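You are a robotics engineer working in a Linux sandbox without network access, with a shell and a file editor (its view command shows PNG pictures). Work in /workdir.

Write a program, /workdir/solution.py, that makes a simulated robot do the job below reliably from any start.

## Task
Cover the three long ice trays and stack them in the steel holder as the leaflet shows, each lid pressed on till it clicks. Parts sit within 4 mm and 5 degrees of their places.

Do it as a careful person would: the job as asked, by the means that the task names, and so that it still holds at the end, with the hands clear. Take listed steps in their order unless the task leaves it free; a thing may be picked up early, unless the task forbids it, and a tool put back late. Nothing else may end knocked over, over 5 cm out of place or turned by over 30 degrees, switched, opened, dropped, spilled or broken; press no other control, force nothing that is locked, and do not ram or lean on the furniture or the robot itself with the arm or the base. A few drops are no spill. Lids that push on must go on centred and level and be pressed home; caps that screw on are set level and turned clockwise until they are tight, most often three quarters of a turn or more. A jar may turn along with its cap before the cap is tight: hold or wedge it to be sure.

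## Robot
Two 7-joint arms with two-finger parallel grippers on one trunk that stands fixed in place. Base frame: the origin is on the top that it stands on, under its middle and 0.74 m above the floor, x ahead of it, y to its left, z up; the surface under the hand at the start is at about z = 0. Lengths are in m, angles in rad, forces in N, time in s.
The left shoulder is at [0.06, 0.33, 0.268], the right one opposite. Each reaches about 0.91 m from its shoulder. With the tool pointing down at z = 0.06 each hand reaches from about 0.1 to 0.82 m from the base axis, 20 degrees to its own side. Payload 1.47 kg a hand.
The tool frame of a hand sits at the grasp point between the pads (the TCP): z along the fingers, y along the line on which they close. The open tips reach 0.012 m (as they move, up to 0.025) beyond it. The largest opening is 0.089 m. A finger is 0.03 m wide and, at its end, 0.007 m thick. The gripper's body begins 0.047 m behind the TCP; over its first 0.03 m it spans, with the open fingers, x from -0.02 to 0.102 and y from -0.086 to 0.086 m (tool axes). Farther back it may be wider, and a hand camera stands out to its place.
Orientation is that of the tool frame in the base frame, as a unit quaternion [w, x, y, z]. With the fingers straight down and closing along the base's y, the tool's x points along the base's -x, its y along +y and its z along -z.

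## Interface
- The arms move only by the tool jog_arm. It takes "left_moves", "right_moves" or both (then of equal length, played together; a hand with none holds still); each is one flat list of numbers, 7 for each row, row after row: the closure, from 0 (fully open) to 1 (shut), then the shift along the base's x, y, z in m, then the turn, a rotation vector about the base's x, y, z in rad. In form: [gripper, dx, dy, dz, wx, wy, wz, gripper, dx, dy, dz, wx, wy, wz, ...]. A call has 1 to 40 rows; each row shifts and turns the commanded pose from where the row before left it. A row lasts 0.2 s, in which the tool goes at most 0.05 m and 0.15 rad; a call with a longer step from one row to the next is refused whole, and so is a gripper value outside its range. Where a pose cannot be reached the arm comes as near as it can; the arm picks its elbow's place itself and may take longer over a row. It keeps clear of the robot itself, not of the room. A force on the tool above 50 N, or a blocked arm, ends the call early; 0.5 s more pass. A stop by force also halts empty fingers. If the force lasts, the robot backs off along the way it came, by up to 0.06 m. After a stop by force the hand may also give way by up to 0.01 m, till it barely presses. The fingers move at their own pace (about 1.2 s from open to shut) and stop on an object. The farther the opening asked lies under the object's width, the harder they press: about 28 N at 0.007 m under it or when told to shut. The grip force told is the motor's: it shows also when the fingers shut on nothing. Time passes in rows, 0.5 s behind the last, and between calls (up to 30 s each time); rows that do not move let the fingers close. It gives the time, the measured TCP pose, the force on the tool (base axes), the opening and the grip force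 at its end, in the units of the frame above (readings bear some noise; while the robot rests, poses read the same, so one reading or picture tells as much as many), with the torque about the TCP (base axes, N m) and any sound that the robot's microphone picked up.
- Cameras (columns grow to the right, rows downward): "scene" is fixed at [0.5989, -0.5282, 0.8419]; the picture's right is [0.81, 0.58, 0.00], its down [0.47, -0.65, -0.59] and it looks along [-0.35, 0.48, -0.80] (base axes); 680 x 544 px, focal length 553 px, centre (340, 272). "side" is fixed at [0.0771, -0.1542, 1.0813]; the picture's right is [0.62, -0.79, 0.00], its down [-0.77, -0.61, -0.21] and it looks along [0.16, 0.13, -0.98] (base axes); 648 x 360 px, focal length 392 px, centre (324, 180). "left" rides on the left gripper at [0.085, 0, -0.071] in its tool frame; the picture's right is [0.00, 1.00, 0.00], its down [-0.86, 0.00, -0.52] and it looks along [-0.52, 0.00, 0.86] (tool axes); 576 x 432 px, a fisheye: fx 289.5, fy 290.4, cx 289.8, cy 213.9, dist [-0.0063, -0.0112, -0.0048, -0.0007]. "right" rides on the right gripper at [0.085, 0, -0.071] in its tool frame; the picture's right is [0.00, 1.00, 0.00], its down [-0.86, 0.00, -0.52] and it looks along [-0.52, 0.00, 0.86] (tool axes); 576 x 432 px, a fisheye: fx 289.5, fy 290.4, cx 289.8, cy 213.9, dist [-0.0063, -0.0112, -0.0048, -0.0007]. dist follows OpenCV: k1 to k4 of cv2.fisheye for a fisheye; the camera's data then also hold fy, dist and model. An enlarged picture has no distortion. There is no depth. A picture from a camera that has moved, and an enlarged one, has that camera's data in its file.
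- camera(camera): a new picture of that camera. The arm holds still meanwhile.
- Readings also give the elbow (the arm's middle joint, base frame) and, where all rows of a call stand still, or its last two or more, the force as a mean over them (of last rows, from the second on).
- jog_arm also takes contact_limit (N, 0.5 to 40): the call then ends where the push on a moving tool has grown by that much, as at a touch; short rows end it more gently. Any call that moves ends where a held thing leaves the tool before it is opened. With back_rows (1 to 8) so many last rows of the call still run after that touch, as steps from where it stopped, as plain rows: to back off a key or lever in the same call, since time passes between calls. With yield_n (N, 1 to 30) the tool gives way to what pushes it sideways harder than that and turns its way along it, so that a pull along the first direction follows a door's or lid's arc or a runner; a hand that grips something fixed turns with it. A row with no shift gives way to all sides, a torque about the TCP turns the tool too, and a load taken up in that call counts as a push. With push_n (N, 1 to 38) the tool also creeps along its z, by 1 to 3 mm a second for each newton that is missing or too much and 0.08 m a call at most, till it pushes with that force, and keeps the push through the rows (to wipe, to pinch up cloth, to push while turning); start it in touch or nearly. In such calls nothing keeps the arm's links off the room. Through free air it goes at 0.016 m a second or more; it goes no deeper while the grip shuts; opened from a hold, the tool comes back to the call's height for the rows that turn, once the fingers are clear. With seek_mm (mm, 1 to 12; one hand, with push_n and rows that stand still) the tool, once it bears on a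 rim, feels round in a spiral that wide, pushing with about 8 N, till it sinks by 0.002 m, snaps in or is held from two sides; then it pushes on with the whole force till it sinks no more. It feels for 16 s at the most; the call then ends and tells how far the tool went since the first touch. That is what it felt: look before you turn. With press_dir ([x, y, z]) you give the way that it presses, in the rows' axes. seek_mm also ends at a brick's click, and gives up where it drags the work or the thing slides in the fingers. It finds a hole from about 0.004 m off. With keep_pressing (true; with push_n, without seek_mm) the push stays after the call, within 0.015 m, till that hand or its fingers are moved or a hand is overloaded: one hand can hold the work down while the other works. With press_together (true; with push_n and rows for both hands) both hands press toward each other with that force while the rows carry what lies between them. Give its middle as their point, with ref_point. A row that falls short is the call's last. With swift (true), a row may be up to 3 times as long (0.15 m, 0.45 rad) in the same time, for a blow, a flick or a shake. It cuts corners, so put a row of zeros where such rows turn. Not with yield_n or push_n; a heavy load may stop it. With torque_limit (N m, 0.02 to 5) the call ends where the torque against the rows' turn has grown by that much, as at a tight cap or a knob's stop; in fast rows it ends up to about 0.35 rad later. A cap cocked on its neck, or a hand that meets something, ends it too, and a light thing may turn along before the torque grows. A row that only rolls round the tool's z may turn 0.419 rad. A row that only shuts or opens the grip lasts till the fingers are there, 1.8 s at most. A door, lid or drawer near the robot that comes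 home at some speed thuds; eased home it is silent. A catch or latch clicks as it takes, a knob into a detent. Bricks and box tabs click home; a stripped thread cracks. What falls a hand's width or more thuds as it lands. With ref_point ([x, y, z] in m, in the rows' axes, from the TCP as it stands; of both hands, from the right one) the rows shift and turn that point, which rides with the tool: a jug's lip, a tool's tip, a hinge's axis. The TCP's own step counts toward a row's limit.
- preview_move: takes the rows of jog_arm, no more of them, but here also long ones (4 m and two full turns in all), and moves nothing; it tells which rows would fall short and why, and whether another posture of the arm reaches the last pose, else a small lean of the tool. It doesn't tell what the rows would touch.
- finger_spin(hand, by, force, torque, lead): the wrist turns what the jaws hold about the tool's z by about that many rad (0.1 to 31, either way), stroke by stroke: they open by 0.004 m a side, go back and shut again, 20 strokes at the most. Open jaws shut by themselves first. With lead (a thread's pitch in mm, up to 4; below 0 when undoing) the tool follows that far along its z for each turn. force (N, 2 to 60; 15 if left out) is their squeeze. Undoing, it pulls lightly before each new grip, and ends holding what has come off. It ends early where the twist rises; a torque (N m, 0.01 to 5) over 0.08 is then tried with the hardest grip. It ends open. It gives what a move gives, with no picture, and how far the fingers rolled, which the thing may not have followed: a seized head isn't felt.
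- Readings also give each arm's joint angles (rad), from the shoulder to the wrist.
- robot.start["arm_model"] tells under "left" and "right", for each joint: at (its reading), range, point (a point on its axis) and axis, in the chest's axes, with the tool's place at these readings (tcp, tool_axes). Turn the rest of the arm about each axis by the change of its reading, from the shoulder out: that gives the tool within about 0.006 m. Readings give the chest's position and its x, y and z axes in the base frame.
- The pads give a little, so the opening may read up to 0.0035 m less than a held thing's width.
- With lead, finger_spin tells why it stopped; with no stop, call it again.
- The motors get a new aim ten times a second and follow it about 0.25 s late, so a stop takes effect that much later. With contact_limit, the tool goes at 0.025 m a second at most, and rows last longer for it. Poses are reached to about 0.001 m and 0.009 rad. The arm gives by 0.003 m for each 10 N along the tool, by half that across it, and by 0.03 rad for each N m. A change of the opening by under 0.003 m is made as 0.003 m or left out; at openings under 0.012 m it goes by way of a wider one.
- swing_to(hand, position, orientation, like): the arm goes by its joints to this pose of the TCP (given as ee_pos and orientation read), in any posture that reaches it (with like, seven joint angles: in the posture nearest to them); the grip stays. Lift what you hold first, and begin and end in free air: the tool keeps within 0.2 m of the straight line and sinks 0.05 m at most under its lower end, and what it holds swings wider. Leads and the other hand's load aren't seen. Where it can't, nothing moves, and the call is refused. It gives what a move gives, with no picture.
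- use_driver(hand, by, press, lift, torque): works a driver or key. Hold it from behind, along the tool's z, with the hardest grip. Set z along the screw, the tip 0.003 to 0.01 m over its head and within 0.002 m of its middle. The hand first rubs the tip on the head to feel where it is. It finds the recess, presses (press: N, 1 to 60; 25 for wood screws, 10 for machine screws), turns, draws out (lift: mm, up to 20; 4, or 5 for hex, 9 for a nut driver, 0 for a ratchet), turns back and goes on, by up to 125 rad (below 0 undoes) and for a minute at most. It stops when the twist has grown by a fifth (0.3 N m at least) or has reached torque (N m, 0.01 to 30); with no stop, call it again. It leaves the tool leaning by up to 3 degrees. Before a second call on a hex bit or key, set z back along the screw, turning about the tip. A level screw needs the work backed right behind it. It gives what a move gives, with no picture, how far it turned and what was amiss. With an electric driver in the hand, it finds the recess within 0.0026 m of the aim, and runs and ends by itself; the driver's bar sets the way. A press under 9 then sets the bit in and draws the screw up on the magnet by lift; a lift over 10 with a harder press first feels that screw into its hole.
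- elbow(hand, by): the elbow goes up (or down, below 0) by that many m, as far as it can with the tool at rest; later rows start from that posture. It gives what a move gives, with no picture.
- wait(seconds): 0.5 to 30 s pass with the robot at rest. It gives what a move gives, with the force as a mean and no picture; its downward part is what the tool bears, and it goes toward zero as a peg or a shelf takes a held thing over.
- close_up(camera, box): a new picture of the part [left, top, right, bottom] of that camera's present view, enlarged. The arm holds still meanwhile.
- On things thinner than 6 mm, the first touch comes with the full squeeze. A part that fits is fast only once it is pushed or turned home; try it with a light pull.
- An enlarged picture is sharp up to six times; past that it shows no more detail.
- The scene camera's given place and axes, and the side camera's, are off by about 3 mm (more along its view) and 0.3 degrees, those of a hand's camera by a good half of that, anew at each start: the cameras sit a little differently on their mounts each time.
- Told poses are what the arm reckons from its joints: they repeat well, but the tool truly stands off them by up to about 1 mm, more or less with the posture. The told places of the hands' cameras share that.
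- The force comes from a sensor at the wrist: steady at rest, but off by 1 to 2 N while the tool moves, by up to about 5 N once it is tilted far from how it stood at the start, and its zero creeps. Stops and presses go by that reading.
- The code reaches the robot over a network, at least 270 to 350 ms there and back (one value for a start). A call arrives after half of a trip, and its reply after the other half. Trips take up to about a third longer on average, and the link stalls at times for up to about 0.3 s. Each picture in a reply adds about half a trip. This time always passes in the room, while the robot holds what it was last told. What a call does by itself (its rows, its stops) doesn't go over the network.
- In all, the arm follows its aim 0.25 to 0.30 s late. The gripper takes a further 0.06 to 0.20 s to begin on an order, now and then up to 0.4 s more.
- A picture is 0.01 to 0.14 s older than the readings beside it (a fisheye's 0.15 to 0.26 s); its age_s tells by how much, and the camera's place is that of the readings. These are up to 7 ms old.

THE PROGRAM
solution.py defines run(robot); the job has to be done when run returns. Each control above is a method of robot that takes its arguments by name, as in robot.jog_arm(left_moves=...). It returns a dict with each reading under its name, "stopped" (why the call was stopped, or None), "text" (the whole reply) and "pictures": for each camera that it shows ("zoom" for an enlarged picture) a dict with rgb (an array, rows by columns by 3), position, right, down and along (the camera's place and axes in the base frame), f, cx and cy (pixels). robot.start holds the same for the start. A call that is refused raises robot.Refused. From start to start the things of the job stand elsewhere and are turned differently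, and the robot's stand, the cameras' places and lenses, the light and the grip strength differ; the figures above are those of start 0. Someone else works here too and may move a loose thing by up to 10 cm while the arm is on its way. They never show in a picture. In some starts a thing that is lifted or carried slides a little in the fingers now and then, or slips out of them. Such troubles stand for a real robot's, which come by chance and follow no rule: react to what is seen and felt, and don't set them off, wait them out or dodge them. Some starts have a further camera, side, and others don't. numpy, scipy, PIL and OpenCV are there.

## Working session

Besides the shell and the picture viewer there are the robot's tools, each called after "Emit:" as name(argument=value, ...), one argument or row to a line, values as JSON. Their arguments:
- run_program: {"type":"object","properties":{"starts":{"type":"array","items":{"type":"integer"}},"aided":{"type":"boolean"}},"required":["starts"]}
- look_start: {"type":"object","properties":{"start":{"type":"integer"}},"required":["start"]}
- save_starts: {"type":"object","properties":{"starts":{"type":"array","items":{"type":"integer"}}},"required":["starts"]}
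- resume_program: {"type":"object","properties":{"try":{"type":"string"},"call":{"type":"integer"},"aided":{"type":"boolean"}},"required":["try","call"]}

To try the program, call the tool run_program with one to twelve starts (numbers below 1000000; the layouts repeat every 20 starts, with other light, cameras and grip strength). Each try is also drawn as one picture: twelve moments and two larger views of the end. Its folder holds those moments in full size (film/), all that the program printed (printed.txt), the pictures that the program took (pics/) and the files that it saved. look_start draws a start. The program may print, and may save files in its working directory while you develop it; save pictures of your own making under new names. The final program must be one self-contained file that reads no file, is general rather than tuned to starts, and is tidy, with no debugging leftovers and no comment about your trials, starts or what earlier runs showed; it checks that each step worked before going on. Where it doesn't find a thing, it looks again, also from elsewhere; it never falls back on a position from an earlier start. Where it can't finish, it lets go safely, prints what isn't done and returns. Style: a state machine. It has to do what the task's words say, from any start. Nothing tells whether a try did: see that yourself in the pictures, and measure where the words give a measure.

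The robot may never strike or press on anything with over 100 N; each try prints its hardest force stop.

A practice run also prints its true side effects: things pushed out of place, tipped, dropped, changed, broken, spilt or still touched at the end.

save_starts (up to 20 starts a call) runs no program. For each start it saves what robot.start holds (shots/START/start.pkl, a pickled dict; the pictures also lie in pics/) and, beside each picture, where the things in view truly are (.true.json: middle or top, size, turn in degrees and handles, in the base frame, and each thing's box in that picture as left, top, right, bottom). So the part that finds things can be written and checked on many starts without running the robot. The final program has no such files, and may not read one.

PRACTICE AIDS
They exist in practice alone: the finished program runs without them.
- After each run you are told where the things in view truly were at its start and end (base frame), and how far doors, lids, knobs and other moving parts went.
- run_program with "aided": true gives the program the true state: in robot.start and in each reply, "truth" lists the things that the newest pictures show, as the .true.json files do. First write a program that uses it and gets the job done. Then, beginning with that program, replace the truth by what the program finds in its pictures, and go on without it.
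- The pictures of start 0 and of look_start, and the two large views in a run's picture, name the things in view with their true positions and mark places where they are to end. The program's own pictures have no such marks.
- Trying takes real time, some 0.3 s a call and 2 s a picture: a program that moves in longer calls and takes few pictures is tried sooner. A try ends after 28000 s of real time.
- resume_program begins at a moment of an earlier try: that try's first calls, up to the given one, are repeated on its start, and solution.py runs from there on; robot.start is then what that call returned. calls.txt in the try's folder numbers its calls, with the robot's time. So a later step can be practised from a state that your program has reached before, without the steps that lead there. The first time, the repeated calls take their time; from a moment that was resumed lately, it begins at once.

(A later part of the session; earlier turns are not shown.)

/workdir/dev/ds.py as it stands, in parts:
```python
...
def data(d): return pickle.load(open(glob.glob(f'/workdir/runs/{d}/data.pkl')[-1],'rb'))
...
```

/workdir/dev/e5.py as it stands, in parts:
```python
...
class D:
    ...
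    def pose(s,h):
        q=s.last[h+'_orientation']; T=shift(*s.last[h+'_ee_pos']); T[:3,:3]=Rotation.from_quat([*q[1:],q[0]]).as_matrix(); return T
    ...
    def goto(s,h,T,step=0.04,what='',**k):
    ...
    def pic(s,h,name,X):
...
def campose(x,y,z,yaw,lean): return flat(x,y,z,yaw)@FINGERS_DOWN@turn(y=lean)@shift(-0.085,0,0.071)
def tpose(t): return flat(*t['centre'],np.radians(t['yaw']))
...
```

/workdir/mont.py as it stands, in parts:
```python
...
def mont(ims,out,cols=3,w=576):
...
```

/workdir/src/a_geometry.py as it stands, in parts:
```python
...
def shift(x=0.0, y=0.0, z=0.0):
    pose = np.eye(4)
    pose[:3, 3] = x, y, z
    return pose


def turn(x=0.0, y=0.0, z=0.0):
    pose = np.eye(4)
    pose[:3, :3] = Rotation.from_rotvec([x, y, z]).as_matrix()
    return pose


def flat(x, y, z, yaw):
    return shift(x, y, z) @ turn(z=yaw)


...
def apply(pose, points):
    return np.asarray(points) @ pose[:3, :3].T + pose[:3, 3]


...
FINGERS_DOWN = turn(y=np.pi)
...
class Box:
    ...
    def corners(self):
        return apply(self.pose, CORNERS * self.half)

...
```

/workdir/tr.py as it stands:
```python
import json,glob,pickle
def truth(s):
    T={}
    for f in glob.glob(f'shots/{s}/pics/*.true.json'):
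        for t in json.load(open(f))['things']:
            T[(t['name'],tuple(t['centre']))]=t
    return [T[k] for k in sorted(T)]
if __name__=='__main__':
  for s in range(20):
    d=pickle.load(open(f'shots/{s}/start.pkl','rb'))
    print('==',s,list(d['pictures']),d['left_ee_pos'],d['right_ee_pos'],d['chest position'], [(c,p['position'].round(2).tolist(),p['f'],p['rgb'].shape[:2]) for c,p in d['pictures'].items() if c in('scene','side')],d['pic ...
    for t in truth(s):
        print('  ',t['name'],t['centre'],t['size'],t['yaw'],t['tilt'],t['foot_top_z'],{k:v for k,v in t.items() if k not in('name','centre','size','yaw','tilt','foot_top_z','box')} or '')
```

```bash
cd /workdir && cat src/c_vision.py
```

```text
# ------------------------------------------------------------------ vision


@dataclass(eq=False)
class Thing:
    shape: Shape
    pose: np.ndarray
    score: float = 0.0

    def boxes(self):
        return placed(self.pose, self.shape.boxes)


class View:
    """An enlarged picture. `mount` is its camera's correction, shared by all its views."""

    def __init__(self, picture, mount, in_the_way):
        self.rgb = picture["rgb"]
        self.log = np.log(self.rgb.astype(np.float32) + 12)
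        self.focal = picture["f"]
        self.centre = np.array([picture["cx"], picture["cy"]]) - 0.5
        self.told = shift(*picture["position"])
        self.told[:3, :3] = np.transpose([picture["right"], picture["down"], picture["along"]])
        self.mount = mount
        self.in_the_way = in_the_way

    @property
    def pose(self):
        return self.told @ self.mount

    def project(self, points):
        local = apply(inverse(self.pose), points)
        return self.centre + self.focal * local[..., :2] / np.maximum(local[..., 2:], 1e-3)

    def shows(self, points, boxes=()):
        pixels = self.project(points)
        shown = ((pixels > 5) & (pixels < np.array(self.rgb.shape[1::-1]) - 6)).all(-1)
        eye = self.pose[:3, 3]
        for box in (*self.in_the_way, *boxes):
            shown[shown] = ~box.hides(eye, points[shown])
        return shown

    def sample(self, pixels):
        return cv2.remap(self.log, pixels.astype(np.float32), None, cv2.INTER_LINEAR,
                         borderMode=cv2.BORDER_REPLICATE)


class Probes:
    """For each piece of edge in view, how likely the edge is at each offset across it."""

    def __init__(self, shape, pose, views, reach, boxes=()):
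        self.offsets = np.linspace(-reach, reach, 81)
        own = [Box(pose @ box.pose, box.half - 0.0008) for box in shape.boxes if len(shape.boxes) > 1]
        found = [self._probe(shape, pose, view, [*own, *boxes]) for view in views]
        self.view_index = np.repeat(np.arange(len(views)), [len(each[0]) for each in found])
        self.points, self.normals, self.sides, self.profiles = map(np.concatenate, zip(*found))

    def _probe(self, shape, pose, view, boxes):
        eye = view.pose[:3, 3]
        to_eye = unit(apply(inverse(pose), eye) - shape.edges["middle"])
        facing = {name: (shape.edges[name] * to_eye).sum(1) for name in ("front", "back", "run")}
        edges = shape.edges[(facing["front"] >= 0) & (facing["back"] <= 0)
                            & (np.abs(facing["run"]) < 0.97 * np.linalg.norm(shape.edges["run"], axis=1))]
        for end in (1, -1):
            edges = edges[view.shows(apply(pose, edges["middle"] + end * edges["run"]), boxes)]
        points = apply(pose, edges["middle"])
        runs, outs = edges["run"] @ pose[:3, :3].T, edges["out"] @ pose[:3, :3].T
        normals = unit(np.cross(runs, points - eye))
        normals *= np.where((normals * outs).sum(1) < 0, -1, 1)[:, None]
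        if not len(edges):
            return points, normals, edges["side"], np.zeros((0, len(self.offsets)))
        pixels = view.project(points)
        along = view.project(points + runs) - pixels
        outward = unit(along[:, ::-1] * (1, -1))
        scales = ((view.project(points + 1e-4 * normals) - pixels) * outward).sum(1) / 1e-4
        outward, scales = outward * np.sign(scales)[:, None], np.abs(scales)
        count = int(self.offsets[-1] * scales.max()) + 20
        steps = np.arange(-count, count + 1)
        strip = pixels[:, None] + steps[:, None] * outward[:, None]
        strips = np.mean([view.sample(strip + t * along[:, None]) for t in np.linspace(-0.8, 0.8, 11)], axis=0)
        likely = shape.likelihood(strips, np.median(scales))
        profiles = [np.interp(self.offsets * scale, steps, row) for scale, row in zip(scales, likely)]
        return points, normals, edges["side"], np.array(profiles)

    def slopes(self, frame):
        """How each offset changes with a small shift and turn in that frame."""
        normals = self.normals @ frame[:3, :3]
        return np.hstack([normals, np.cross(apply(inverse(frame), self.points), normals)])

    def support(self, offsets, slack):
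        """The likelihood of each piece near the given offsets."""
        step = self.offsets[1] - self.offsets[0]
        near = np.arange(-int(2 * slack / step) - 1, int(2 * slack / step) + 2) * step
        widened = ndimage.grey_dilation(np.log(self.profiles + 1e-3), structure=[-0.5 * (near / slack) ** 2])
        widened = np.pad(np.exp(widened), ((0, 0), (1, 1)))
        index = np.clip((offsets - self.offsets[0]) / step + 1.5, 0, len(self.offsets) + 1).astype(int)
        return widened[np.arange(len(widened)), index]

    def best_move(self, slopes, expected, spread):
        """Search widely for the move that puts most pieces on edges."""
        random = np.random.default_rng(0)
        mean, covariance = expected / spread, np.eye(len(spread))
        for slack in np.geomspace(0.2, 0.06, 6) * self.offsets[-1]:
            tries = random.multivariate_normal(mean, covariance, 500)
            worth = self.support((tries * spread) @ slopes.T, slack).mean(1)
            worth -= 0.002 * ((tries - expected / spread) ** 2).sum(1)
            best = tries[np.argsort(-worth)[:30]]
            mean, covariance = best.mean(0), 1.3 * np.cov(best.T)
        return best[:5].mean(0) * spread

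    def settle(self, slopes, move, expected, spread, slacks):
        """Least squares onto the nearest likely edges, from `move` on."""
        for slack in slacks:
            pull = self.profiles ** 2 * np.exp(-0.5 * ((self.offsets - (slopes @ move)[:, None]) / slack) ** 2)
            targets = pull @ self.offsets / (pull.sum(1) + 1e-12)
            weighted = slopes.T * pull.max(1) / 0.0007 ** 2
            move = np.linalg.solve(weighted @ slopes + np.diag(spread ** -2.0),
                                   weighted @ targets + expected / spread ** 2)
        return move

    def score(self, slack=0.001):
        """From 0 to 1: how well the edges show, the weakest side counting for half."""
        support = self.support(np.zeros(len(self.sides)), slack)
        sides = [support[self.sides == side].mean() for side in np.unique(self.sides)]
        return (support.mean() + min(sides)) / 2 if len(sides) > 2 else support.mean() / 2


def moved(move):
    return shift(*move[:3]) @ turn(*move[3:])


def move_between(a, b):
    relative = inverse(a) @ b
    return np.concatenate([relative[:3, 3], rotation_vector(relative)])


def fit(shape, guess, views, spread, reach, boxes=()):
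    """Fit a shape's edges to the views; spread is the guess's doubt in its six freedoms."""
    pose, spread = guess, np.maximum(spread, 1e-6)
    for span, wide in ((reach, True), (min(reach, 0.006), True), (0.003, False)):
        probes = Probes(shape, pose, views, span, boxes)
        if len(probes.sides) < 8:
            return Thing(shape, pose)
        slopes, expected = probes.slopes(pose), move_between(pose, guess)
        move = probes.best_move(slopes, np.zeros(6), spread * span / reach) if wide else np.zeros(6)
        slacks = np.geomspace(0.001, 0.0006, 8)
        pose = pose @ moved(probes.settle(slopes, move, expected, spread, slacks))
    probes = Probes(shape, pose, views, 0.003, boxes)
    return Thing(shape, pose, probes.score() if len(probes.sides) >= 8 else 0.0)


class EdgeMap:
    """The lines that the views show in a level plane, on a grid over an area of the table."""
    CELL = 0.003

    def __init__(self, views, area, z, contrast):
        (x0, y0), (x1, y1) = area
        rows, columns = round((x1 - x0) / self.CELL), round((y1 - y0) / self.CELL)
        cells = np.indices((rows, columns, 1)).transpose(1, 2, 3, 0)[:, :, 0]
        self.points = cells * self.CELL + (x0, y0, z)
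        self.contrast, self.layers = contrast, []
        for view in views:
            pixels = cv2.resize(view.project(self.points), None, fx=3, fy=3)
            plane = cv2.GaussianBlur(view.sample(pixels), None, 0.6)
            plane -= cv2.GaussianBlur(plane, None, 4)
            gx, gy = np.gradient(plane, axis=(0, 1))
            tensor = np.dstack([(gx * gx - gy * gy).sum(2), (2 * gx * gy).sum(2), (gx * gx + gy * gy).sum(2)])
            tensor = cv2.GaussianBlur(tensor, None, 2)[1::3, 1::3]
            self.layers.append((tensor[..., :2] / (tensor[..., 2:] + contrast ** 2), view.shows(self.points)))
        self.seen = sum(shown.astype(np.float32) for _, shown in self.layers)

    def lines(self, heading):
        double = -np.array([np.cos(2 * heading), np.sin(2 * heading)], np.float32)
        total = sum(np.maximum(tensor @ double, 0) ** 3 * shown for tensor, shown in self.layers)
        return total / np.maximum(self.seen, 1)


def search(views, area, outline, count, contrast, yaws=np.arange(0, np.pi, np.pi / 60)):
    """The likeliest level poses (at z = 0) of an outline of level edges within an area."""
    heights = outline["middle"][:, 2].round(3)
    maps = {z: EdgeMap(views, area, z, contrast) for z in set(heights)}
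    points = maps[heights[0]].points
    size = points.shape[1::-1]
    worth = []
    for yaw in yaws:
        lines = {(z, quarter): maps[z].lines(yaw + quarter * np.pi / 2) for z in maps for quarter in (0, 1)}
        sides = {}
        for edge, z, cell in zip(outline, heights, apply(turn(z=yaw), outline["middle"]) / EdgeMap.CELL):
            layer = lines[z, int(abs(edge["run"][1]) > abs(edge["run"][0]))]
            slide = np.array([[1, 0, -cell[1]], [0, 1, -cell[0]]])
            sides.setdefault(edge["side"], []).append(cv2.warpAffine(layer, slide, size, flags=cv2.INTER_NEAREST))
        worth.append(np.mean([np.sqrt(np.mean(side, axis=0)) for side in sides.values()], axis=0))
    worth = np.array(worth)
    peaks = np.argwhere((worth == ndimage.maximum_filter(worth, 7, mode="wrap")) & (worth > 0.15))
    peaks = peaks[np.argsort(-worth[tuple(peaks.T)])[:count]]
    return [flat(*points[row, column, :2], 0, yaws[k]) for k, row, column in peaks]


def level_outline(half_x, half_y, z, rounding=0.005, middle_x=0.0):
    edges = np.array(block_edges((half_x, half_y, z), (half_x, half_y, z - 1), rounding, middle_x), EDGE)
    return edges[edges["middle"][:, 2] > z - 0.5]
```

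```bash
cd /workdir && cat dev/e5.py dev/ds.py mont.py; cat /tmp/g.py
```

```text
import pickle
SH={'left':np.array([0.06,0.33]),'right':np.array([0.06,-0.33])}; SG={'left':1,'right':-1}
class D:
    def __init__(s,robot):
        s.r=robot; s.last=robot.start; s.g={'left':0.,'right':0.}; s.T={}; s.pics={}; s.note(robot.start,'start')
    def note(s,r,what):
        cur={(t['name'][-12:],tuple(t['centre']),t['yaw'],t['tilt']) for t in r.get('truth',[])}
        s.truth=r.get('truth',[])
        new=[c for c in cur if not any(c[0]==o[0] and np.linalg.norm(np.subtract(c[1],o[1]))<0.003 for o in s.T)]
        if s.T:
            for c in new:
                h=min(SG,key=lambda h:np.linalg.norm(s.pose(h)[:3,3]-c[1]))
                print(s.last['time_s'],what,c,'rel',h,apply(inverse(s.pose(h)),c[1]).round(3),s.last[h+'_finger_gap'])
        for c in cur: s.T[c]=1
        if r.get('heard'): print('HEARD',what,r['heard'])
    def pose(s,h):
        q=s.last[h+'_orientation']; T=shift(*s.last[h+'_ee_pos']); T[:3,:3]=Rotation.from_quat([*q[1:],q[0]]).as_matrix(); return T
    def jog(s,h,rows,what='',**k):
        for i in range(0,len(rows),40):
            s.last=s.r.jog_arm(**{h+'_moves':[float(x) for r in rows[i:i+40] for x in r]},**k)
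            s.note(s.last,what)
            if s.last['stopped']:
                if 'as much as' not in s.last['stopped']: print('STOP',what,s.last['stopped'])
                break
        return s.last
    def head(s,h,T,near=np.pi):
        w=apply(T,[0,0,-0.2])[:2]-SH[h]; az=np.arctan2(w[1],w[0])
        return az+SG[h]*(near+wrap(SG[h]*(yaw_of(T)-az)-near))
    def goto(s,h,T,step=0.04,what='',**k):
        A=s.pose(h); y0=s.head(h,A,s.last[h+'_joint angles'][6]+2.9); y1=s.head(h,T,2.9)
        a=turn(z=-y0)@A; b=turn(z=-y1)@T; w=rotation_vector(b@inverse(a))
        n=int(max(1,np.ceil(distance(A,T)/step),np.ceil((abs(y1-y0)+np.linalg.norm(w))/0.14)))
        Rs=[turn(z=y0+(y1-y0)*t)@turn(*(w*t))@a for t in np.linspace(0,1,n+1)]
        d=(T[:3,3]-A[:3,3])/n
        r=s.jog(h,[[s.g[h],*d,*rotation_vector(q@inverse(p))] for p,q in zip(Rs,Rs[1:])],what,**k)
        if distance(s.pose(h),T)>0.004 and not k: print('short',what,distance(s.pose(h),T))
        return r
    def grip(s,h,gap):
        s.g[h]=1-gap/0.089; s.jog(h,[[s.g[h],0,0,0,0,0,0]]*2,'grip')
    def pic(s,h,name,X):
        c=s.r.start['pictures'][h]
        C=s.pose(h)@shift(0.085,0,-0.071); d=apply(inverse(C),X)
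        x,y,z=d[:,1],d@[-0.856,0,-0.517],d@[-0.517,0,0.856]; r=np.hypot(x,y); m=c['f']*np.arctan2(r,z)/r
        u=np.stack([c['cx']+m*x,c['cy']+m*y],1); u=np.clip(u,0,[576,432])
        r=s.r.close_up(camera=h,box=[int(v) for v in (*u.min(0),*u.max(0))]); p=dict(r['pictures']['zoom'])
        s.note(r,name)
        p.update(truth=r['truth'],tool=s.pose(h),gap=s.last[h+'_finger_gap'],hand=h); s.pics[name]=p
        return r['truth']
def campose(x,y,z,yaw,lean): return flat(x,y,z,yaw)@FINGERS_DOWN@turn(y=lean)@shift(-0.085,0,0.071)
def tpose(t): return flat(*t['centre'],np.radians(t['yaw']))
def ring(c,r): a=np.linspace(0,6.28,12); return np.array(c)+r*np.stack([np.cos(a),np.sin(a),0*a],1)
def run(robot):
    b=D(robot)
    try: main(b)
    finally:
        print(' '*3000)
        pickle.dump(b.pics,open('data.pkl','wb'))
def main(b):
    T0=b.r.start['truth']
    park={h:flat(0.3,SG[h]*0.42,0.28,SG[h]*1.57)@FINGERS_DOWN for h in SG}
    for h in SG: b.goto(h,park[h],what='park')
    for h in SG:
        for i,(x,y) in enumerate([(0.37,0.36),(0.28,0.2),(0.35,0.03)]):
            b.goto(h,campose(x,SG[h]*y,0.37,SG[h]*1.57,0.35),what='survey')
            b.pic(h,f'survey_{h}{i}',ring([0.33,SG[h]*(y+0.02),0],0.21))
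        b.goto(h,park[h])
    def best(h,P,G):
        c=[P@G,P@HALF_TURN@G]
        def tw(T):
            w=T[:2,3]-SH[h]; return (SG[h]*(yaw_of(T)-np.arctan2(w[1],w[0])))%(2*np.pi)
        return min(c,key=lambda T:abs(tw(T)-2.3))
    def find(tr,name,near): 
        c=[t for t in tr if name in t['name']]
        return min(c,key=lambda t:np.linalg.norm(np.subtract(t['centre'],near['centre']))) if c else near
    H=[t for t in T0 if 'holder' in t['name']][0]
    lids=sorted([t for t in T0 if 'milky' in t['name']],key=lambda t:t['tilt']+20*(t['centre'][0]<0.26))
    seq=[]
    for k,c in enumerate(['black','red','teal']):
        seq+=[(k,'left',c,[t for t in T0 if c in t['name']][0]),(k,'right','milky',lids[k])]
    ok=True
    for k,h,name,t in seq:
        tray=h=='left'; tag=f'{name}{k}'
        b.grip(h,0.074)
        area=lambda t,m:Box(tpose(t),np.array(t['size'])/2+[m,m,0]).corners()
        def safe(T):
            w=T[:2,3]-SH[h]; r=np.linalg.norm(w); T=T.copy(); T[:2,3]=SH[h]+w*max(1,0.2/r); return T
        b.goto(h,safe(best(h,tpose(t),campose(-0.03,0,0.21,0,0.35))),what='look')
        t=find(b.pic(h,'look_'+tag,area(t,0.03)),name,t)
        G=(shift(0,0,0.022)@FINGERS_DOWN@turn(y=0.2)) if tray else shift(0.014,0,0.02)@FINGERS_DOWN
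        b.goto(h,safe(shift(z=0.07)@best(h,tpose(t),G)),what='pre')
        t=find(b.pic(h,'pre_'+tag,area(t,0.01)),name,t)
        Tg=best(h,tpose(t),G)
        ok=ok and t['tilt']<3 and distance(safe(Tg),Tg)<0.018
        if not ok: print('skip',tag)
        if ok:
            b.goto(h,shift(z=0.06)@Tg,what='pre2')
            b.goto(h,Tg,step=0.02,what='down')
            b.grip(h,0 if tray else 0.03); print(tag,'gripped',b.last[h+'_finger_gap'],b.last[h+'_grasp_force'],b.last[h+'_ft_force'])
            U=Tg.copy(); U[2,3]=0.2
            b.goto(h,U,step=0.025,what='lift')
            P=tpose(H); P[2,3]=0.028+0.0425*k+(0 if tray else 0.0187)
            Tp=best(h,P,G); U=Tp.copy(); U[2,3]=0.2
            held=lambda:Box(b.pose(h)@inverse(G),np.array(t['size'])/2+[0.008,0.008,0]).corners()
            side=U@shift(y=0.09*(1 if (U[:2,1]@[-1,SG[h]])>0 else -1))
            b.goto(h,side,what='carry')
            b.pic(h,'held_'+tag,held())
            H=find(b.pic(h,'holder_'+tag,area(H,0.005)),'holder',H)
            P[:2,3]=H['centre'][:2]; P[:3,:3]=tpose(H)[:3,:3]; Tp=best(h,P,G); U=Tp.copy(); U[2,3]=0.2
            b.goto(h,U,what='over'); b.goto(h,U)
            tr=b.pic(h,'over_'+tag,held())
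            want=(b.pose(h)@inverse(G))[:3,3]
            t=find(tr,name,{'centre':want})
            if np.linalg.norm(t['centre']-want)>0.003: print('SLIPPED',tag,(t['centre']-want).round(3),t['tilt'],b.last[h+'_finger_gap'])
            if np.linalg.norm(t['centre']-want)>0.025:
                ok=False; b.goto(h,park[h]); continue
            Tp=shift(*(want-t['centre']))@Tp; U=Tp.copy(); U[2,3]=0.2; b.goto(h,U)
            b.goto(h,shift(z=-0.006)@Tp,step=0.004,what='insert',contact_limit=5)
            e=b.pose(h)[2,3]-Tp[2,3]; print(tag,'touch',round(e,4),b.last[h+'_ft_force'],b.last[h+'_wrist_torque'],b.last[h+'_finger_gap'],b.last[h+'_grasp_force'])
            if not tray and e<0.012:
                for F in (5,10,14,18,22,26,30,35):
                    r=b.jog(h,[[b.g[h],0,0,0,0,0,0]]*4,'press',push_n=F); e=b.pose(h)[2,3]-Tp[2,3]
                    print('  press',F,round(e,4),r[h+'_ft_force'],r[h+'_finger_gap'],r[h+'_grasp_force'])
                    if r.get('heard') or e<-0.004: break
            b.grip(h,0.074); b.goto(h,U,what='up')
            b.pic(h,'placed_'+tag,area(H,0.005))
        else:
            U=b.pose(h); U[2,3]=0.22; b.goto(h,U)
        b.goto(h,park[h],what='park')
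import pickle,glob,sys,functools,time
sys.path.insert(0,'/workdir')
from mont import mont
@functools.lru_cache(4)
def data(d): return pickle.load(open(glob.glob(f'/workdir/runs/{d}/data.pkl')[-1],'rb'))
for f in ('a_geometry','b_shapes','c_vision'): exec(open(f'/workdir/src/{f}.py').read())
np.set_printoptions(suppress=True,linewidth=200,precision=2)
def tpose(t): return flat(*t['centre'],np.radians(t['yaw']))
def things(p,n): return [t for t in p['truth'] if n in t['name']]
def mkview(p,mount=None): return View(p,np.eye(4) if mount is None else mount,[Box(b.pose,b.half+0.001) for b in placed(p['tool'],hand_boxes(p['gap'])[:-1])])
def draw(v,ths,boxes=(),k=1):
    im=cv2.resize(v.rgb[...,::-1],None,fx=k,fy=k,interpolation=cv2.INTER_CUBIC).copy()
    for t in ths:
        P=Probes(t.shape,t.pose,[v],0.003,boxes)
        if not len(P.sides): continue
        s=P.support(np.zeros(len(P.sides)),0.001)
        for u,q in zip(v.project(P.points),s): cv2.circle(im,tuple((((u+0.5)*k-0.5)*16).astype(int)),24,(0,255,0) if q>0.4 else (255,0,255),-1,cv2.LINE_AA,4)
        cv2.putText(im,f'{t.score:.2f}',tuple((v.project(t.pose[:3,3])*k).astype(int)),0,0.5,(0,255,255),1)
    return im
def err(P,t):
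    T=tpose(t); d=apply(inverse(T),P[:3,3])*1000
    return np.array([*d,np.degrees(wrap(np.arctan2(P[1,0],P[0,0])-yaw_of(T),np.pi)),np.degrees(tilt_of(P))-t['tilt']])
def mount_from(x):
    C=np.eye(4); C[:3,:3]=np.array([[0,1,0],[-0.856,0,-0.517],[-0.517,0,0.856]]).T
    return inverse(C)@moved(x)@C
import sys,cv2,numpy as np
def mont(ims,out,cols=3,w=576):
    ims=[cv2.resize(i,(w,int(i.shape[0]*w/i.shape[1])),interpolation=cv2.INTER_AREA if w<i.shape[1] else cv2.INTER_CUBIC) for i in ims]
    rows=[]
    for k in range(0,len(ims),cols):
        r=ims[k:k+cols]; h=max(i.shape[0] for i in r)
        c=np.zeros((h,w*cols,3),np.uint8)
        for j,i in enumerate(r): c[:i.shape[0],j*w:(j+1)*w]=i
        rows.append(c)
    cv2.imwrite(out,np.vstack(rows))
if __name__=='__main__':
    mont([cv2.imread(f) for f in sys.argv[4:]],sys.argv[1],int(sys.argv[2]),int(sys.argv[3]))
import sys; sys.path.insert(0,'/workdir/dev')
from ds import *
M=pickle.load(open('/tmp/mounts.pkl','rb'))
ims=[]; LV=np.array([.005,.005,0,0,0,.04]); FR=np.array([.005,.005,.004,.12,.06,.04])
def pick(F,n):
    out=[]
    for f in sorted(F,key=lambda t:-t.score):
        if all(distance(f.pose,o.pose)>0.03 for o in out): out.append(f)
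    return out[:n]
def near(ts,P): return min(ts,key=lambda t:distance(tpose(t),P))
for s in range(20,30):
    D=data(f'009_start{s}'); V=[mkview(p,mount_from(M[s][p['hand']])) for n,p in D.items() if n.startswith('survey')]
    T={'truth':list({(t['name'],round(t['centre'][0],2)):t for n,p in D.items() if n.startswith('survey') for t in p['truth']}.values())}
    H=Thing(HOLDER,tpose(things(T,'holder')[0])@shift(z=-.065)).boxes()
    A=((0.05,-0.62),(0.62,0.6)); t0=time.time()
    print('==',s,end=' ')
    for sh,n in ((LID_BOARD,'lid board'),(TRAY_BOARD,'tray board')):
        F=pick([fit(sh,c,V,LV,0.012,H) for c in search(V,A,level_outline(0.118,0.123,0.008),4,0.03,np.arange(1.0,2.15,0.05))],3)
        print(n,[(round(f.score,2).item(),int(np.linalg.norm(err(f.pose,things(T,n)[0])[:2]))) for f in F],end=' ')
    out=np.concatenate([level_outline(0.0205,0.0215,0.047,middle_x=x) for x in (-.063,-.021,.021,.063)])
    F=pick([fit(TRAY,c@shift(z=.028),V,FR*[1,1,1,.4,.4,1],0.01,H) for c in search(V,A,out,12,0.1)],5)
    print('trays',[(round(f.score,2).item(),int(np.linalg.norm(err(f.pose,near(things(T,'ice tray'),f.pose))[:3]))) for f in F])
    C=search(V,A,level_outline(0.087,0.025,0.021),30,0.015)
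    F=pick([fit(LID,c@shift(z=.02),V,FR,0.014,H) for c in C],7)
    print('  lids',[(round(f.score,2).item(),int(np.linalg.norm(err(f.pose,near(things(T,'milky'),f.pose))[:3]))) for f in F],[[i for i,c in enumerate(C) if np.linalg.norm(err(c,t)[:2])<12][:1] for t in things(T,'milky')],round(time.time()-t0))
    if s in(21,22,25): ims+=[draw(V[4],F)]
mont(ims,'/tmp/m.png',3,576)
```

```bash
cd /workdir && cat dev/cal.py; cat > /tmp/a.py <<'E'
import sys; sys.path.insert(0,'/workdir/dev')
from ds import *
D=data('009_start21'); print(list(D))
mont([D[n]['rgb'][...,::-1] for n in ('survey_right0','survey_right1','look_milky0','pre_milky0','held_milky0','over_milky0')],'/tmp/m.png',3,576)
E
python3 /tmp/a.py; python3 tr.py | head -80
```

```text
import sys; sys.path.insert(0,'/workdir/dev')
from ds import *
S6=np.array([.004,.004,.003,.012,.012,.015])
def targets(P,slack=0.0008):
    pull=P.profiles**2*np.exp(-0.5*(P.offsets/slack)**2)
    t=pull@P.offsets/(pull.sum(1)+1e-12)
    for _ in range(4):
        pull=P.profiles**4*np.exp(-0.5*((P.offsets-t[:,None])/0.0005)**2); t=pull@P.offsets/(pull.sum(1)+1e-12)
    return t,(P.profiles**2*np.exp(-0.5*(P.offsets/0.0012)**2)).max(1)
def calib(run,res):
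    D=data(run); out={}
    for h in ('left','right'):
        rows=[]; objs={}
        for n,p in D.items():
            if p['hand']!=h or n.startswith(('held','over','holder')): continue
            v=mkview(p); H=things(p,'holder')
            for t in H+things(p,'ice tray'):
                if 'leaflet' in t['name']: continue
                sh=HOLDER if 'holder' in t['name'] else TRAY
                occ=[b for o in H+things(p,'long') if o is not t for b in placed(tpose(o)@shift(z=-.065 if 'holder' in o['name'] else 0),(HOLDER if 'holder' in o['name'] else LID if 'lid' in o['name'] else TRAY).boxes)]
                T=tpose(t)@shift(z=-.065 if sh is HOLDER else 0)
                if len(Probes(sh,T,[v],0.003,occ).sides)<40: continue
                f=fit(sh,T,[v],S6,0.01,occ)
                if f.score<0.5: continue
                P=Probes(sh,f.pose,[v],0.003,occ); tg,w=targets(P)
                k=objs.setdefault((t['name'],round(t['centre'][1]/0.05)),len(objs))
                rows.append((n,k,P.slopes(T),-P.slopes(p['tool']@shift(.085,0,-.071)),P.slopes(T)@move_between(T,f.pose)+tg,w,sh,apply(inverse(f.pose),P.points),P.sides))
        N=6+6*len(objs); A=[]
        for n,k,J,M,y,w,*_ in rows:
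            a=np.zeros((len(y),N)); a[:,:6]=M; a[:,6+6*k:12+6*k]=J; A.append(a)
        sp=np.array([.002]*3+[.004]*3+[.0003,.0003,.0001,1e-4,1e-4,.005]*len(objs))
        AA=np.vstack(A); y=np.concatenate([r[4] for r in rows]); w=np.concatenate([r[5] for r in rows])/0.001**2
        x=np.linalg.solve((AA.T*w)@AA+np.diag(sp**-2.),(AA.T*w)@y)
        rms=[]
        for a,r in zip(A,rows):
            e=r[4]-a@x; rms.append(np.sqrt(np.average(e**2,weights=r[5]))*1000)
            for ei,wi,pt,sd in zip(e,r[5],np.abs(r[7]),r[8]):
                pt=(pt*1000).round(1)
                if r[6] is HOLDER and 15<pt[2]<125: key=('H vert',pt[0],pt[1])
                elif (sd%2==0 and sd<4) or pt[0]==95.7: key=('H' if r[6] is HOLDER else 'T','x',pt[0],pt[2])
                else: key=('H' if r[6] is HOLDER else 'T','y',pt[1],pt[2])
                res.setdefault(' '.join(map(str,key)),[]).append((ei*1000,wi,r[0].startswith('survey')))
        print(run[-7:],h,x[:3]*1000,np.degrees(x[3:6]),len(rms),np.percentile(rms,[50,100]))
        out[h]=x[:6]
    return out
if __name__=='__main__':
    res={}; M={s:calib(f'009_start{s}',res) for s in range(20,30)}
    pickle.dump(M,open('/tmp/mounts.pkl','wb'))
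    for k in sorted(res):
        a=np.array(res[k]); m=lambda a:np.average(a[:,0],weights=a[:,1]+1e-9) if len(a) else np.nan
        print(k,len(a),'far %.2f near %.2f sd %.2f w %.2f'%(m(a[a[:,2]>0]),m(a[a[:,2]==0]),a[:,0].std(),a[:,1].mean()))
['survey_left0', 'survey_left1', 'survey_left2', 'survey_right0', 'survey_right1', 'survey_right2', 'look_black0', 'pre_black0', 'held_black0', 'holder_black0', 'over_black0', 'placed_black0', 'look_milky0', 'pre_milky0', 'held_milky0', 'holder_milky0', 'over_milky0', 'placed_milky0', 'look_red1', 'pre_red1', 'held_red1', 'holder_red1', 'over_red1', 'placed_red1', 'look_milky1', 'pre_milky1', 'held_milky1', 'holder_milky1', 'over_milky1', 'placed_milky1', 'look_teal2', 'pre_teal2', 'look_milky2', 'pre_milky2']
== 0 ['scene', 'right', 'left', 'side'] [0.3521, 0.1712, 0.323] [0.3401, -0.1947, 0.3688] [0.0001, 0.0, 0.2679] [('scene', [0.6, -0.53, 0.84], 552.9, (544, 680)), ('side', [0.08, -0.15, 1.08], 391.7, (360, 648))] 289.5 (432, 576, 3)
   blue lid board [0.353, -0.271, 0.008] [0.24, 0.25, 0.015] -79.0 0 [0.0, 0.015] 
   blue tray board [0.333, 0.313, 0.006] [0.24, 0.25, 0.011] -94.0 0 [0.0, 0.011] 
   ice tray leaflet [0.62, 0.007, 0.133] [0.42, 0.193, 0.265] -89.0 0 [0.0, 0.265] 
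   long black ice tray [0.333, 0.313, 0.028] [0.172, 0.048, 0.04] -94.0 0 [0.008, 0.048] 
   long milky lid [0.224, -0.212, 0.015] [0.177, 0.053, 0.013] 92.0 14 [0.0, 0.03] 
   long milky lid [0.353, -0.271, 0.022] [0.177, 0.053, 0.013] -79.0 0 [0.015, 0.028] 
   long milky lid [0.435, -0.256, 0.022] [0.177, 0.053, 0.013] -79.0 0 [0.015, 0.028] 
   long red ice tray [0.415, 0.307, 0.028] [0.172, 0.048, 0.04] -94.0 0 [0.008, 0.048] 
   long teal ice tray [0.25, 0.318, 0.028] [0.172, 0.048, 0.04] -94.0 0 [0.008, 0.048] 
   steel freezer holder [0.349, 0.049, 0.065] [0.204, 0.09, 0.13] 84.0 0 [0.0, 0.13] 
== 1 ['scene', 'right', 'left', 'side'] [0.4095, 0.2149, 0.322] [0.4388, -0.147, 0.2943] [0.0, -0.0001, 0.2679] [('scene', [0.3, 0.9, 0.64], 642.2, (544, 680)), ('side', [0.02, 0.08, 1.11], 473.0, (360, 648))] 289.5 (432, 576, 3)
   blue lid board [0.294, -0.21, 0.008] [0.24, 0.25, 0.015] -98.0 0 [0.0, 0.015] 
   blue tray board [0.264, 0.381, 0.006] [0.24, 0.25, 0.011] -97.0 0 [0.0, 0.011] 
   ice tray leaflet [0.565, 0.105, 0.133] [0.42, 0.193, 0.265] -89.0 0 [0.0, 0.265] 
   long black ice tray [0.264, 0.381, 0.028] [0.172, 0.048, 0.04] -97.0 0 [0.008, 0.048] 
   long milky lid [0.175, -0.121, 0.014] [0.177, 0.053, 0.013] 54.0 16 [0.0, 0.028] 
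   long milky lid [0.294, -0.21, 0.022] [0.177, 0.053, 0.013] -98.0 0 [0.015, 0.028] 
   long milky lid [0.376, -0.221, 0.022] [0.177, 0.053, 0.013] -98.0 0 [0.015, 0.028] 
   long red ice tray [0.346, 0.371, 0.028] [0.172, 0.048, 0.04] -97.0 0 [0.008, 0.048] 
   long teal ice tray [0.181, 0.39, 0.028] [0.172, 0.048, 0.04] -97.0 0 [0.008, 0.048] 
   steel freezer holder [0.323, 0.095, 0.065] [0.204, 0.09, 0.13] -95.0 0 [0.0, 0.13] 
== 2 ['scene', 'right', 'left', 'side'] [0.4351, 0.1573, 0.2932] [0.3384, -0.1973, 0.3525] [-0.0, 0.0001, 0.2679] [('scene', [0.52, -0.53, 0.88], 552.4, (544, 680)), ('side', [0.08, 0.13, 1.06], 422.2, (360, 648))] 289.5 (432, 576, 3)
   blue lid board [0.338, -0.294, 0.008] [0.24, 0.25, 0.015] -88.0 0 [0.0, 0.015] 
   blue tray board [0.364, 0.247, 0.006] [0.24, 0.25, 0.011] -95.0 0 [0.0, 0.011] 
   ice tray leaflet [0.615, -0.02, 0.133] [0.42, 0.193, 0.265] -90.0 0 [0.0, 0.265] 
   long black ice tray [0.364, 0.247, 0.028] [0.172, 0.048, 0.04] -95.0 0 [0.008, 0.048] 
   long milky lid [0.231, -0.253, 0.02] [0.177, 0.053, 0.013] -60.0 5 [0.008, 0.031] 
   long milky lid [0.347, -0.331, 0.02] [0.177, 0.053, 0.013] 95.0 4 [0.008, 0.033] 
   long milky lid [0.446, -0.221, 0.019] [0.177, 0.053, 0.013] 104.0 6 [0.008, 0.03] 
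   long red ice tray [0.447, 0.24, 0.028] [0.172, 0.048, 0.04] -95.0 0 [0.008, 0.048] 
   long teal ice tray [0.282, 0.255, 0.028] [0.172, 0.048, 0.04] -95.0 0 [0.008, 0.048] 
   steel freezer holder [0.377, -0.014, 0.065] [0.204, 0.09, 0.13] 38.0 0 [0.0, 0.13] 
== 3 ['scene', 'right', 'left', 'side'] [0.4316, 0.1674, 0.3007] [0.3686, -0.1328, 0.3118] [0.0001, -0.0, 0.2679] [('scene', [-0.0, 0.77, 0.64], 622.6, (544, 680)), ('side', [-0.21, 1.39, 1.02], 494.5, (360, 648))] 289.5 (432, 576, 3)
   blue lid board [0.357, -0.247, 0.008] [0.24, 0.25, 0.015] -87.0 0 [0.0, 0.015] 
   blue tray board [0.307, 0.314, 0.006] [0.24, 0.25, 0.011] -103.0 0 [0.0, 0.011] 
   ice tray leaflet [0.609, 0.023, 0.133] [0.42, 0.193, 0.265] -92.0 0 [0.0, 0.265] 
   long black ice tray [0.307, 0.314, 0.028] [0.172, 0.048, 0.04] -103.0 0 [0.008, 0.048] 
   long milky lid [0.228, -0.231, 0.019] [0.177, 0.053, 0.013] 117.0 12 [0.0, 0.038] 
   long milky lid [0.357, -0.247, 0.022] [0.177, 0.053, 0.013] -87.0 0 [0.015, 0.028] 
   long milky lid [0.446, -0.179, 0.019] [0.177, 0.053, 0.013] 87.0 6 [0.008, 0.031] 
   long red ice tray [0.388, 0.295, 0.028] [0.172, 0.048, 0.04] -103.0 0 [0.008, 0.048] 
   long teal ice tray [0.227, 0.333, 0.028] [0.172, 0.048, 0.04] -103.0 0 [0.008, 0.048] 
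   steel freezer holder [0.327, 0.034, 0.065] [0.204, 0.09, 0.13] -41.0 0 [0.0, 0.13] 
== 4 ['scene', 'right', 'left', 'side'] [0.3898, 0.0406, 0.2768] [0.3686, -0.2803, 0.3406] [-0.0001, -0.0, 0.2681] [('scene', [0.14, 0.75, 0.64], 634.1, (544, 680)), ('side', [0.62, -0.66, 0.73], 383.3, (360, 648))] 289.5 (432, 576, 3)
   blue lid board [0.34, -0.318, 0.008] [0.24, 0.25, 0.015] -88.0 0 [0.0, 0.015] 
   blue tray board [0.333, 0.236, 0.006] [0.24, 0.25, 0.011] -101.0 0 [0.0, 0.011] 
   ice tray leaflet [0.614, -0.097, 0.133] [0.42, 0.193, 0.265] -93.0 0 [0.0, 0.265] 
   long black ice tray [0.333, 0.236, 0.028] [0.172, 0.048, 0.04] -101.0 0 [0.008, 0.048] 
   long milky lid [0.227, -0.259, 0.019] [0.177, 0.053, 0.013] -111.0 6 [0.007, 0.031] 
   long milky lid [0.34, -0.318, 0.022] [0.177, 0.053, 0.013] -88.0 0 [0.015, 0.028] 
   long milky lid [0.423, -0.314, 0.022] [0.177, 0.053, 0.013] -88.0 0 [0.015, 0.028] 
   long red ice tray [0.415, 0.221, 0.028] [0.172, 0.048, 0.04] -101.0 0 [0.008, 0.048] 
   long teal ice tray [0.252, 0.252, 0.028] [0.172, 0.048, 0.04] -101.0 0 [0.008, 0.048] 
   steel freezer holder [0.308, -0.026, 0.065] [0.204, 0.09, 0.13] 168.0 0 [0.0, 0.13] 
== 5 ['scene', 'right', 'left', 'side'] [0.4366, 0.1544, 0.2602] [0.4288, -0.1735, 0.2976] [0.0001, 0.0, 0.2679] [('scene', [0.08, 0.82, 0.7], 688.5, (544, 680)), ('side', [-0.71, 2.5, 1.13], 494.5, (360, 648))] 289.5 (432, 576, 3)
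   blue lid board [0.351, -0.255, 0.008] [0.24, 0.25, 0.015] -101.0 0 [0.0, 0.015] 
   blue tray board [0.348, 0.339, 0.006] [0.24, 0.25, 0.011] -76.0 0 [0.0, 0.011] 
   ice tray leaflet [0.623, 0.03, 0.133] [0.42, 0.193, 0.265] -90.0 0 [0.0, 0.265] 
   long black ice tray [0.348, 0.339, 0.028] [0.172, 0.048, 0.04] -76.0 0 [0.008, 0.048] 
   long milky lid [0.217, -0.254, 0.017] [0.177, 0.053, 0.013] 26.0 7 [0.0, 0.034] 
   long milky lid [0.351, -0.255, 0.022] [0.177, 0.053, 0.013] -101.0 0 [0.015, 0.028] 
   long milky lid [0.433, -0.271, 0.022] [0.177, 0.053, 0.013] -101.0 0 [0.015, 0.028] 
   long red ice tray [0.428, 0.359, 0.028] [0.172, 0.048, 0.04] -76.0 0 [0.008, 0.048] 
   long teal ice tray [0.267, 0.319, 0.028] [0.172, 0.048, 0.04] -76.0 0 [0.008, 0.048] 
   steel freezer holder [0.278, 0.051, 0.065] [0.204, 0.09, 0.13] 111.0 0 [0.0, 0.13] 
== 6 ['scene', 'right', 'left', 'side'] [0.362, 0.1496, 0.3602] [0.3367, -0.2001, 0.3469] [0.0, -0.0, 0.2679] [('scene', [0.56, 0.65, 0.81], 637.0, (544, 680)), ('side', [-0.24, -0.43, 0.81], 494.5, (360, 648))] 289.5 (432, 576, 3)
   blue lid board [0.347, -0.274, 0.008] [0.24, 0.25, 0.015] -78.0 0 [0.0, 0.015] 
   blue tray board [0.307, 0.32, 0.006] [0.24, 0.25, 0.011] -114.0 0 [0.0, 0.011] 
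   ice tray leaflet [0.619, 0.025, 0.133] [0.42, 0.193, 0.265] -92.0 0 [0.0, 0.265] 
   long black ice tray [0.307, 0.32, 0.028] [0.172, 0.048, 0.04] -114.0 0 [0.008, 0.048] 
   long milky lid [0.266, -0.291, 0.022] [0.177, 0.053, 0.013] -78.0 0 [0.015, 0.028] 
   long milky lid [0.347, -0.286, 0.022] [0.177, 0.053, 0.013] 98.0 0 [0.015, 0.028] 
   long milky lid [0.436, -0.27, 0.022] [0.177, 0.053, 0.013] 92.0 0 [0.015, 0.028] 
   long red ice tray [0.382, 0.286, 0.028] [0.172, 0.048, 0.04] -114.0 0 [0.008, 0.048] 
   long teal ice tray [0.231, 0.355, 0.028] [0.172, 0.048, 0.04] -114.0 0 [0.008, 0.048] 
   steel freezer holder [0.376, 0.046, 0.065] [0.204, 0.09, 0.13] -12.0 0 [0.0, 0.13] 
== 7 ['scene', 'right', 'left', 'side'] [0.3652, 0.1411, 0.335] [0.3582, -0.1584, 0.3613] [-0.0001, 0.0001, 0.2677] [('scene', [-0.09, 0.01, 0.79], 333.8, (544, 680)), ('side', [0.52, 1.11, 0.93], 494.5, (360, 648))] 289.5 (432, 576, 3)
   blue lid board [0.315, -0.237, 0.008] [0.24, 0.25, 0.015] -82.0 0 [0.0, 0.015] 
   blue tray board [0.373, 0.396, 0.006] [0.24, 0.25, 0.011] -91.0 0 [0.0, 0.011] Traceback (most recent call last):
  File "/workdir/tr.py", line 13, in <module>
    print('  ',t['name'],t['centre'],t['size'],t['yaw'],t['tilt'],t['foot_top_z'],{k:v for k,v in t.items() if k not in('name','centre','size','yaw','tilt','foot_top_z','box')} or '')
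    ~~~~~^^^^^^^^^^^^^^^^^^^^^^^^^^^^^^^^^^^^^^^^^^^^^^^^^^^^^^^^^^^^^^^^^^^^^^^^^^^^^^^^^^^^^^^^^^^^^^^^^^^^^^^^^^^^^^^^^^^^^^^^^^^^^^^^^^^^^^^^^^^^^^^^^^^^^^^^^^^^^^^^^^^^^^^^^^^^^^
BrokenPipeError: [Errno 32] Broken pipe
```

View /tmp/m.png

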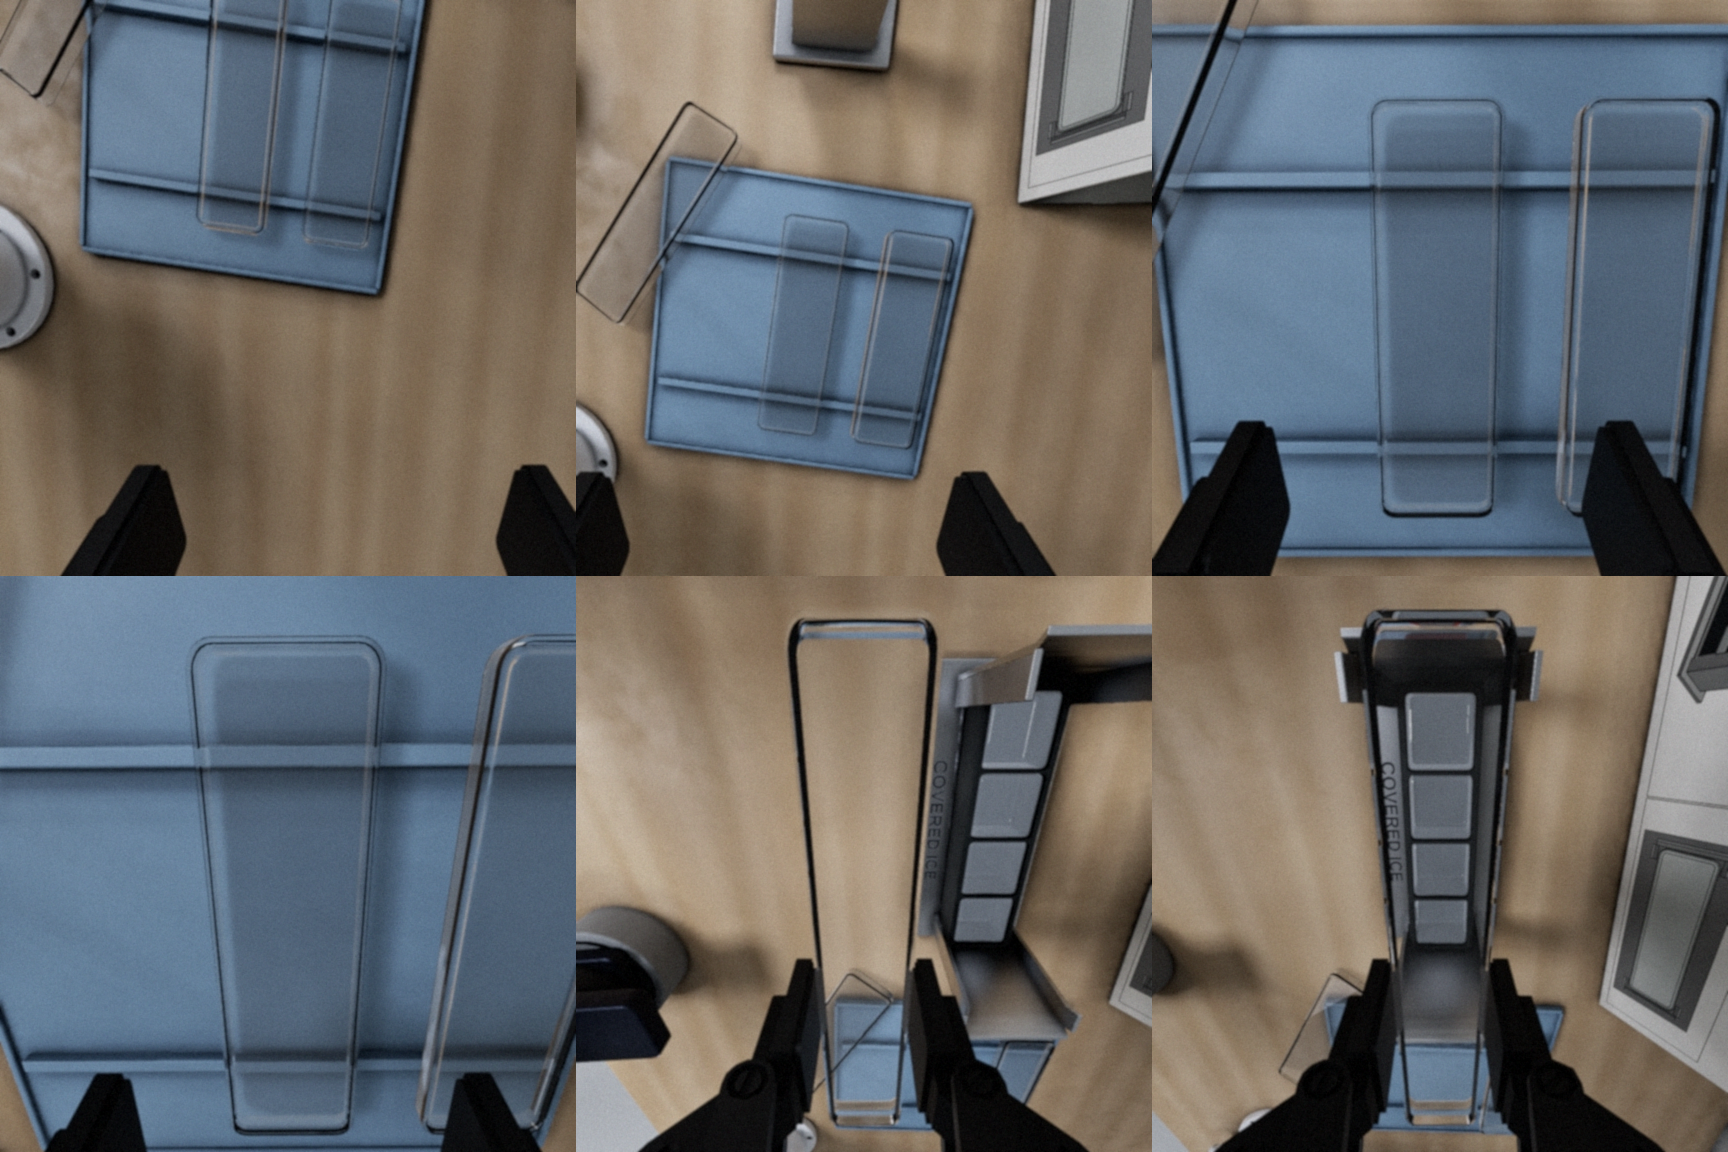

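View /workdir/start0/pics/000_scene.png

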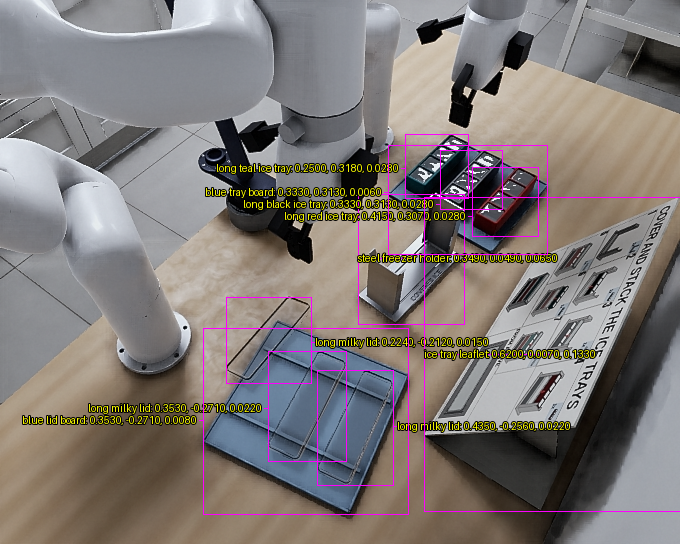

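```bash
cd /workdir && cat > dev/e7.py <<'E'
def main(b):
    park={h:flat(0.3,SG[h]*0.42,0.28,SG[h]*1.57)@FINGERS_DOWN for h in SG}
    for h in SG: b.goto(h,park[h],what='park')
    H=[t for t in b.r.start['truth'] if 'holder' in t['name']][0]
    for h in SG:
        s=SG[h]
        for i,(x,y,lean) in enumerate([(0.30,0.42,0.5),(0.48,0.34,0.4),(0.46,0.08,0.0),(0.22,0.10,0.0)]):
            b.goto(h,campose(x,s*y,0.34,s*1.57,lean),what='survey')
            b.goto(h,campose(x,s*y,0.34,s*1.57,lean),what='survey')
            if i<2: b.pic(h,f'fingers_{h}{i}',apply(b.pose(h),[[0.016,0.062,0.012],[0.016,-0.062,0.012],[-0.016,0.062,-0.015],[-0.016,-0.062,-0.015]]))
            for j,(cx,cy) in enumerate([(0.22,0.15),(0.43,0.15),(0.22,0.39),(0.43,0.39)]):
                b.pic(h,f'survey_{h}{i}{j}',Box(shift(cx,s*cy,0.02),np.array([0.115,0.13,0])).corners())
        if 1:
          for i,a in enumerate([0.3,1.57,2.8]):
            b.goto(h,shift(*H['centre'][:2])@turn(z=s*a)@campose(-0.1,0,0.3,0,0.1),what='h')
            b.pic(h,f'cal_{h}{i}',Box(tpose(H),np.array(H['size'])/2+0.005).corners())
        b.goto(h,park[h])
E
cat src/a_geometry.py dev/e5.py dev/e7.py > solution.py
```

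```text
(no output)
```

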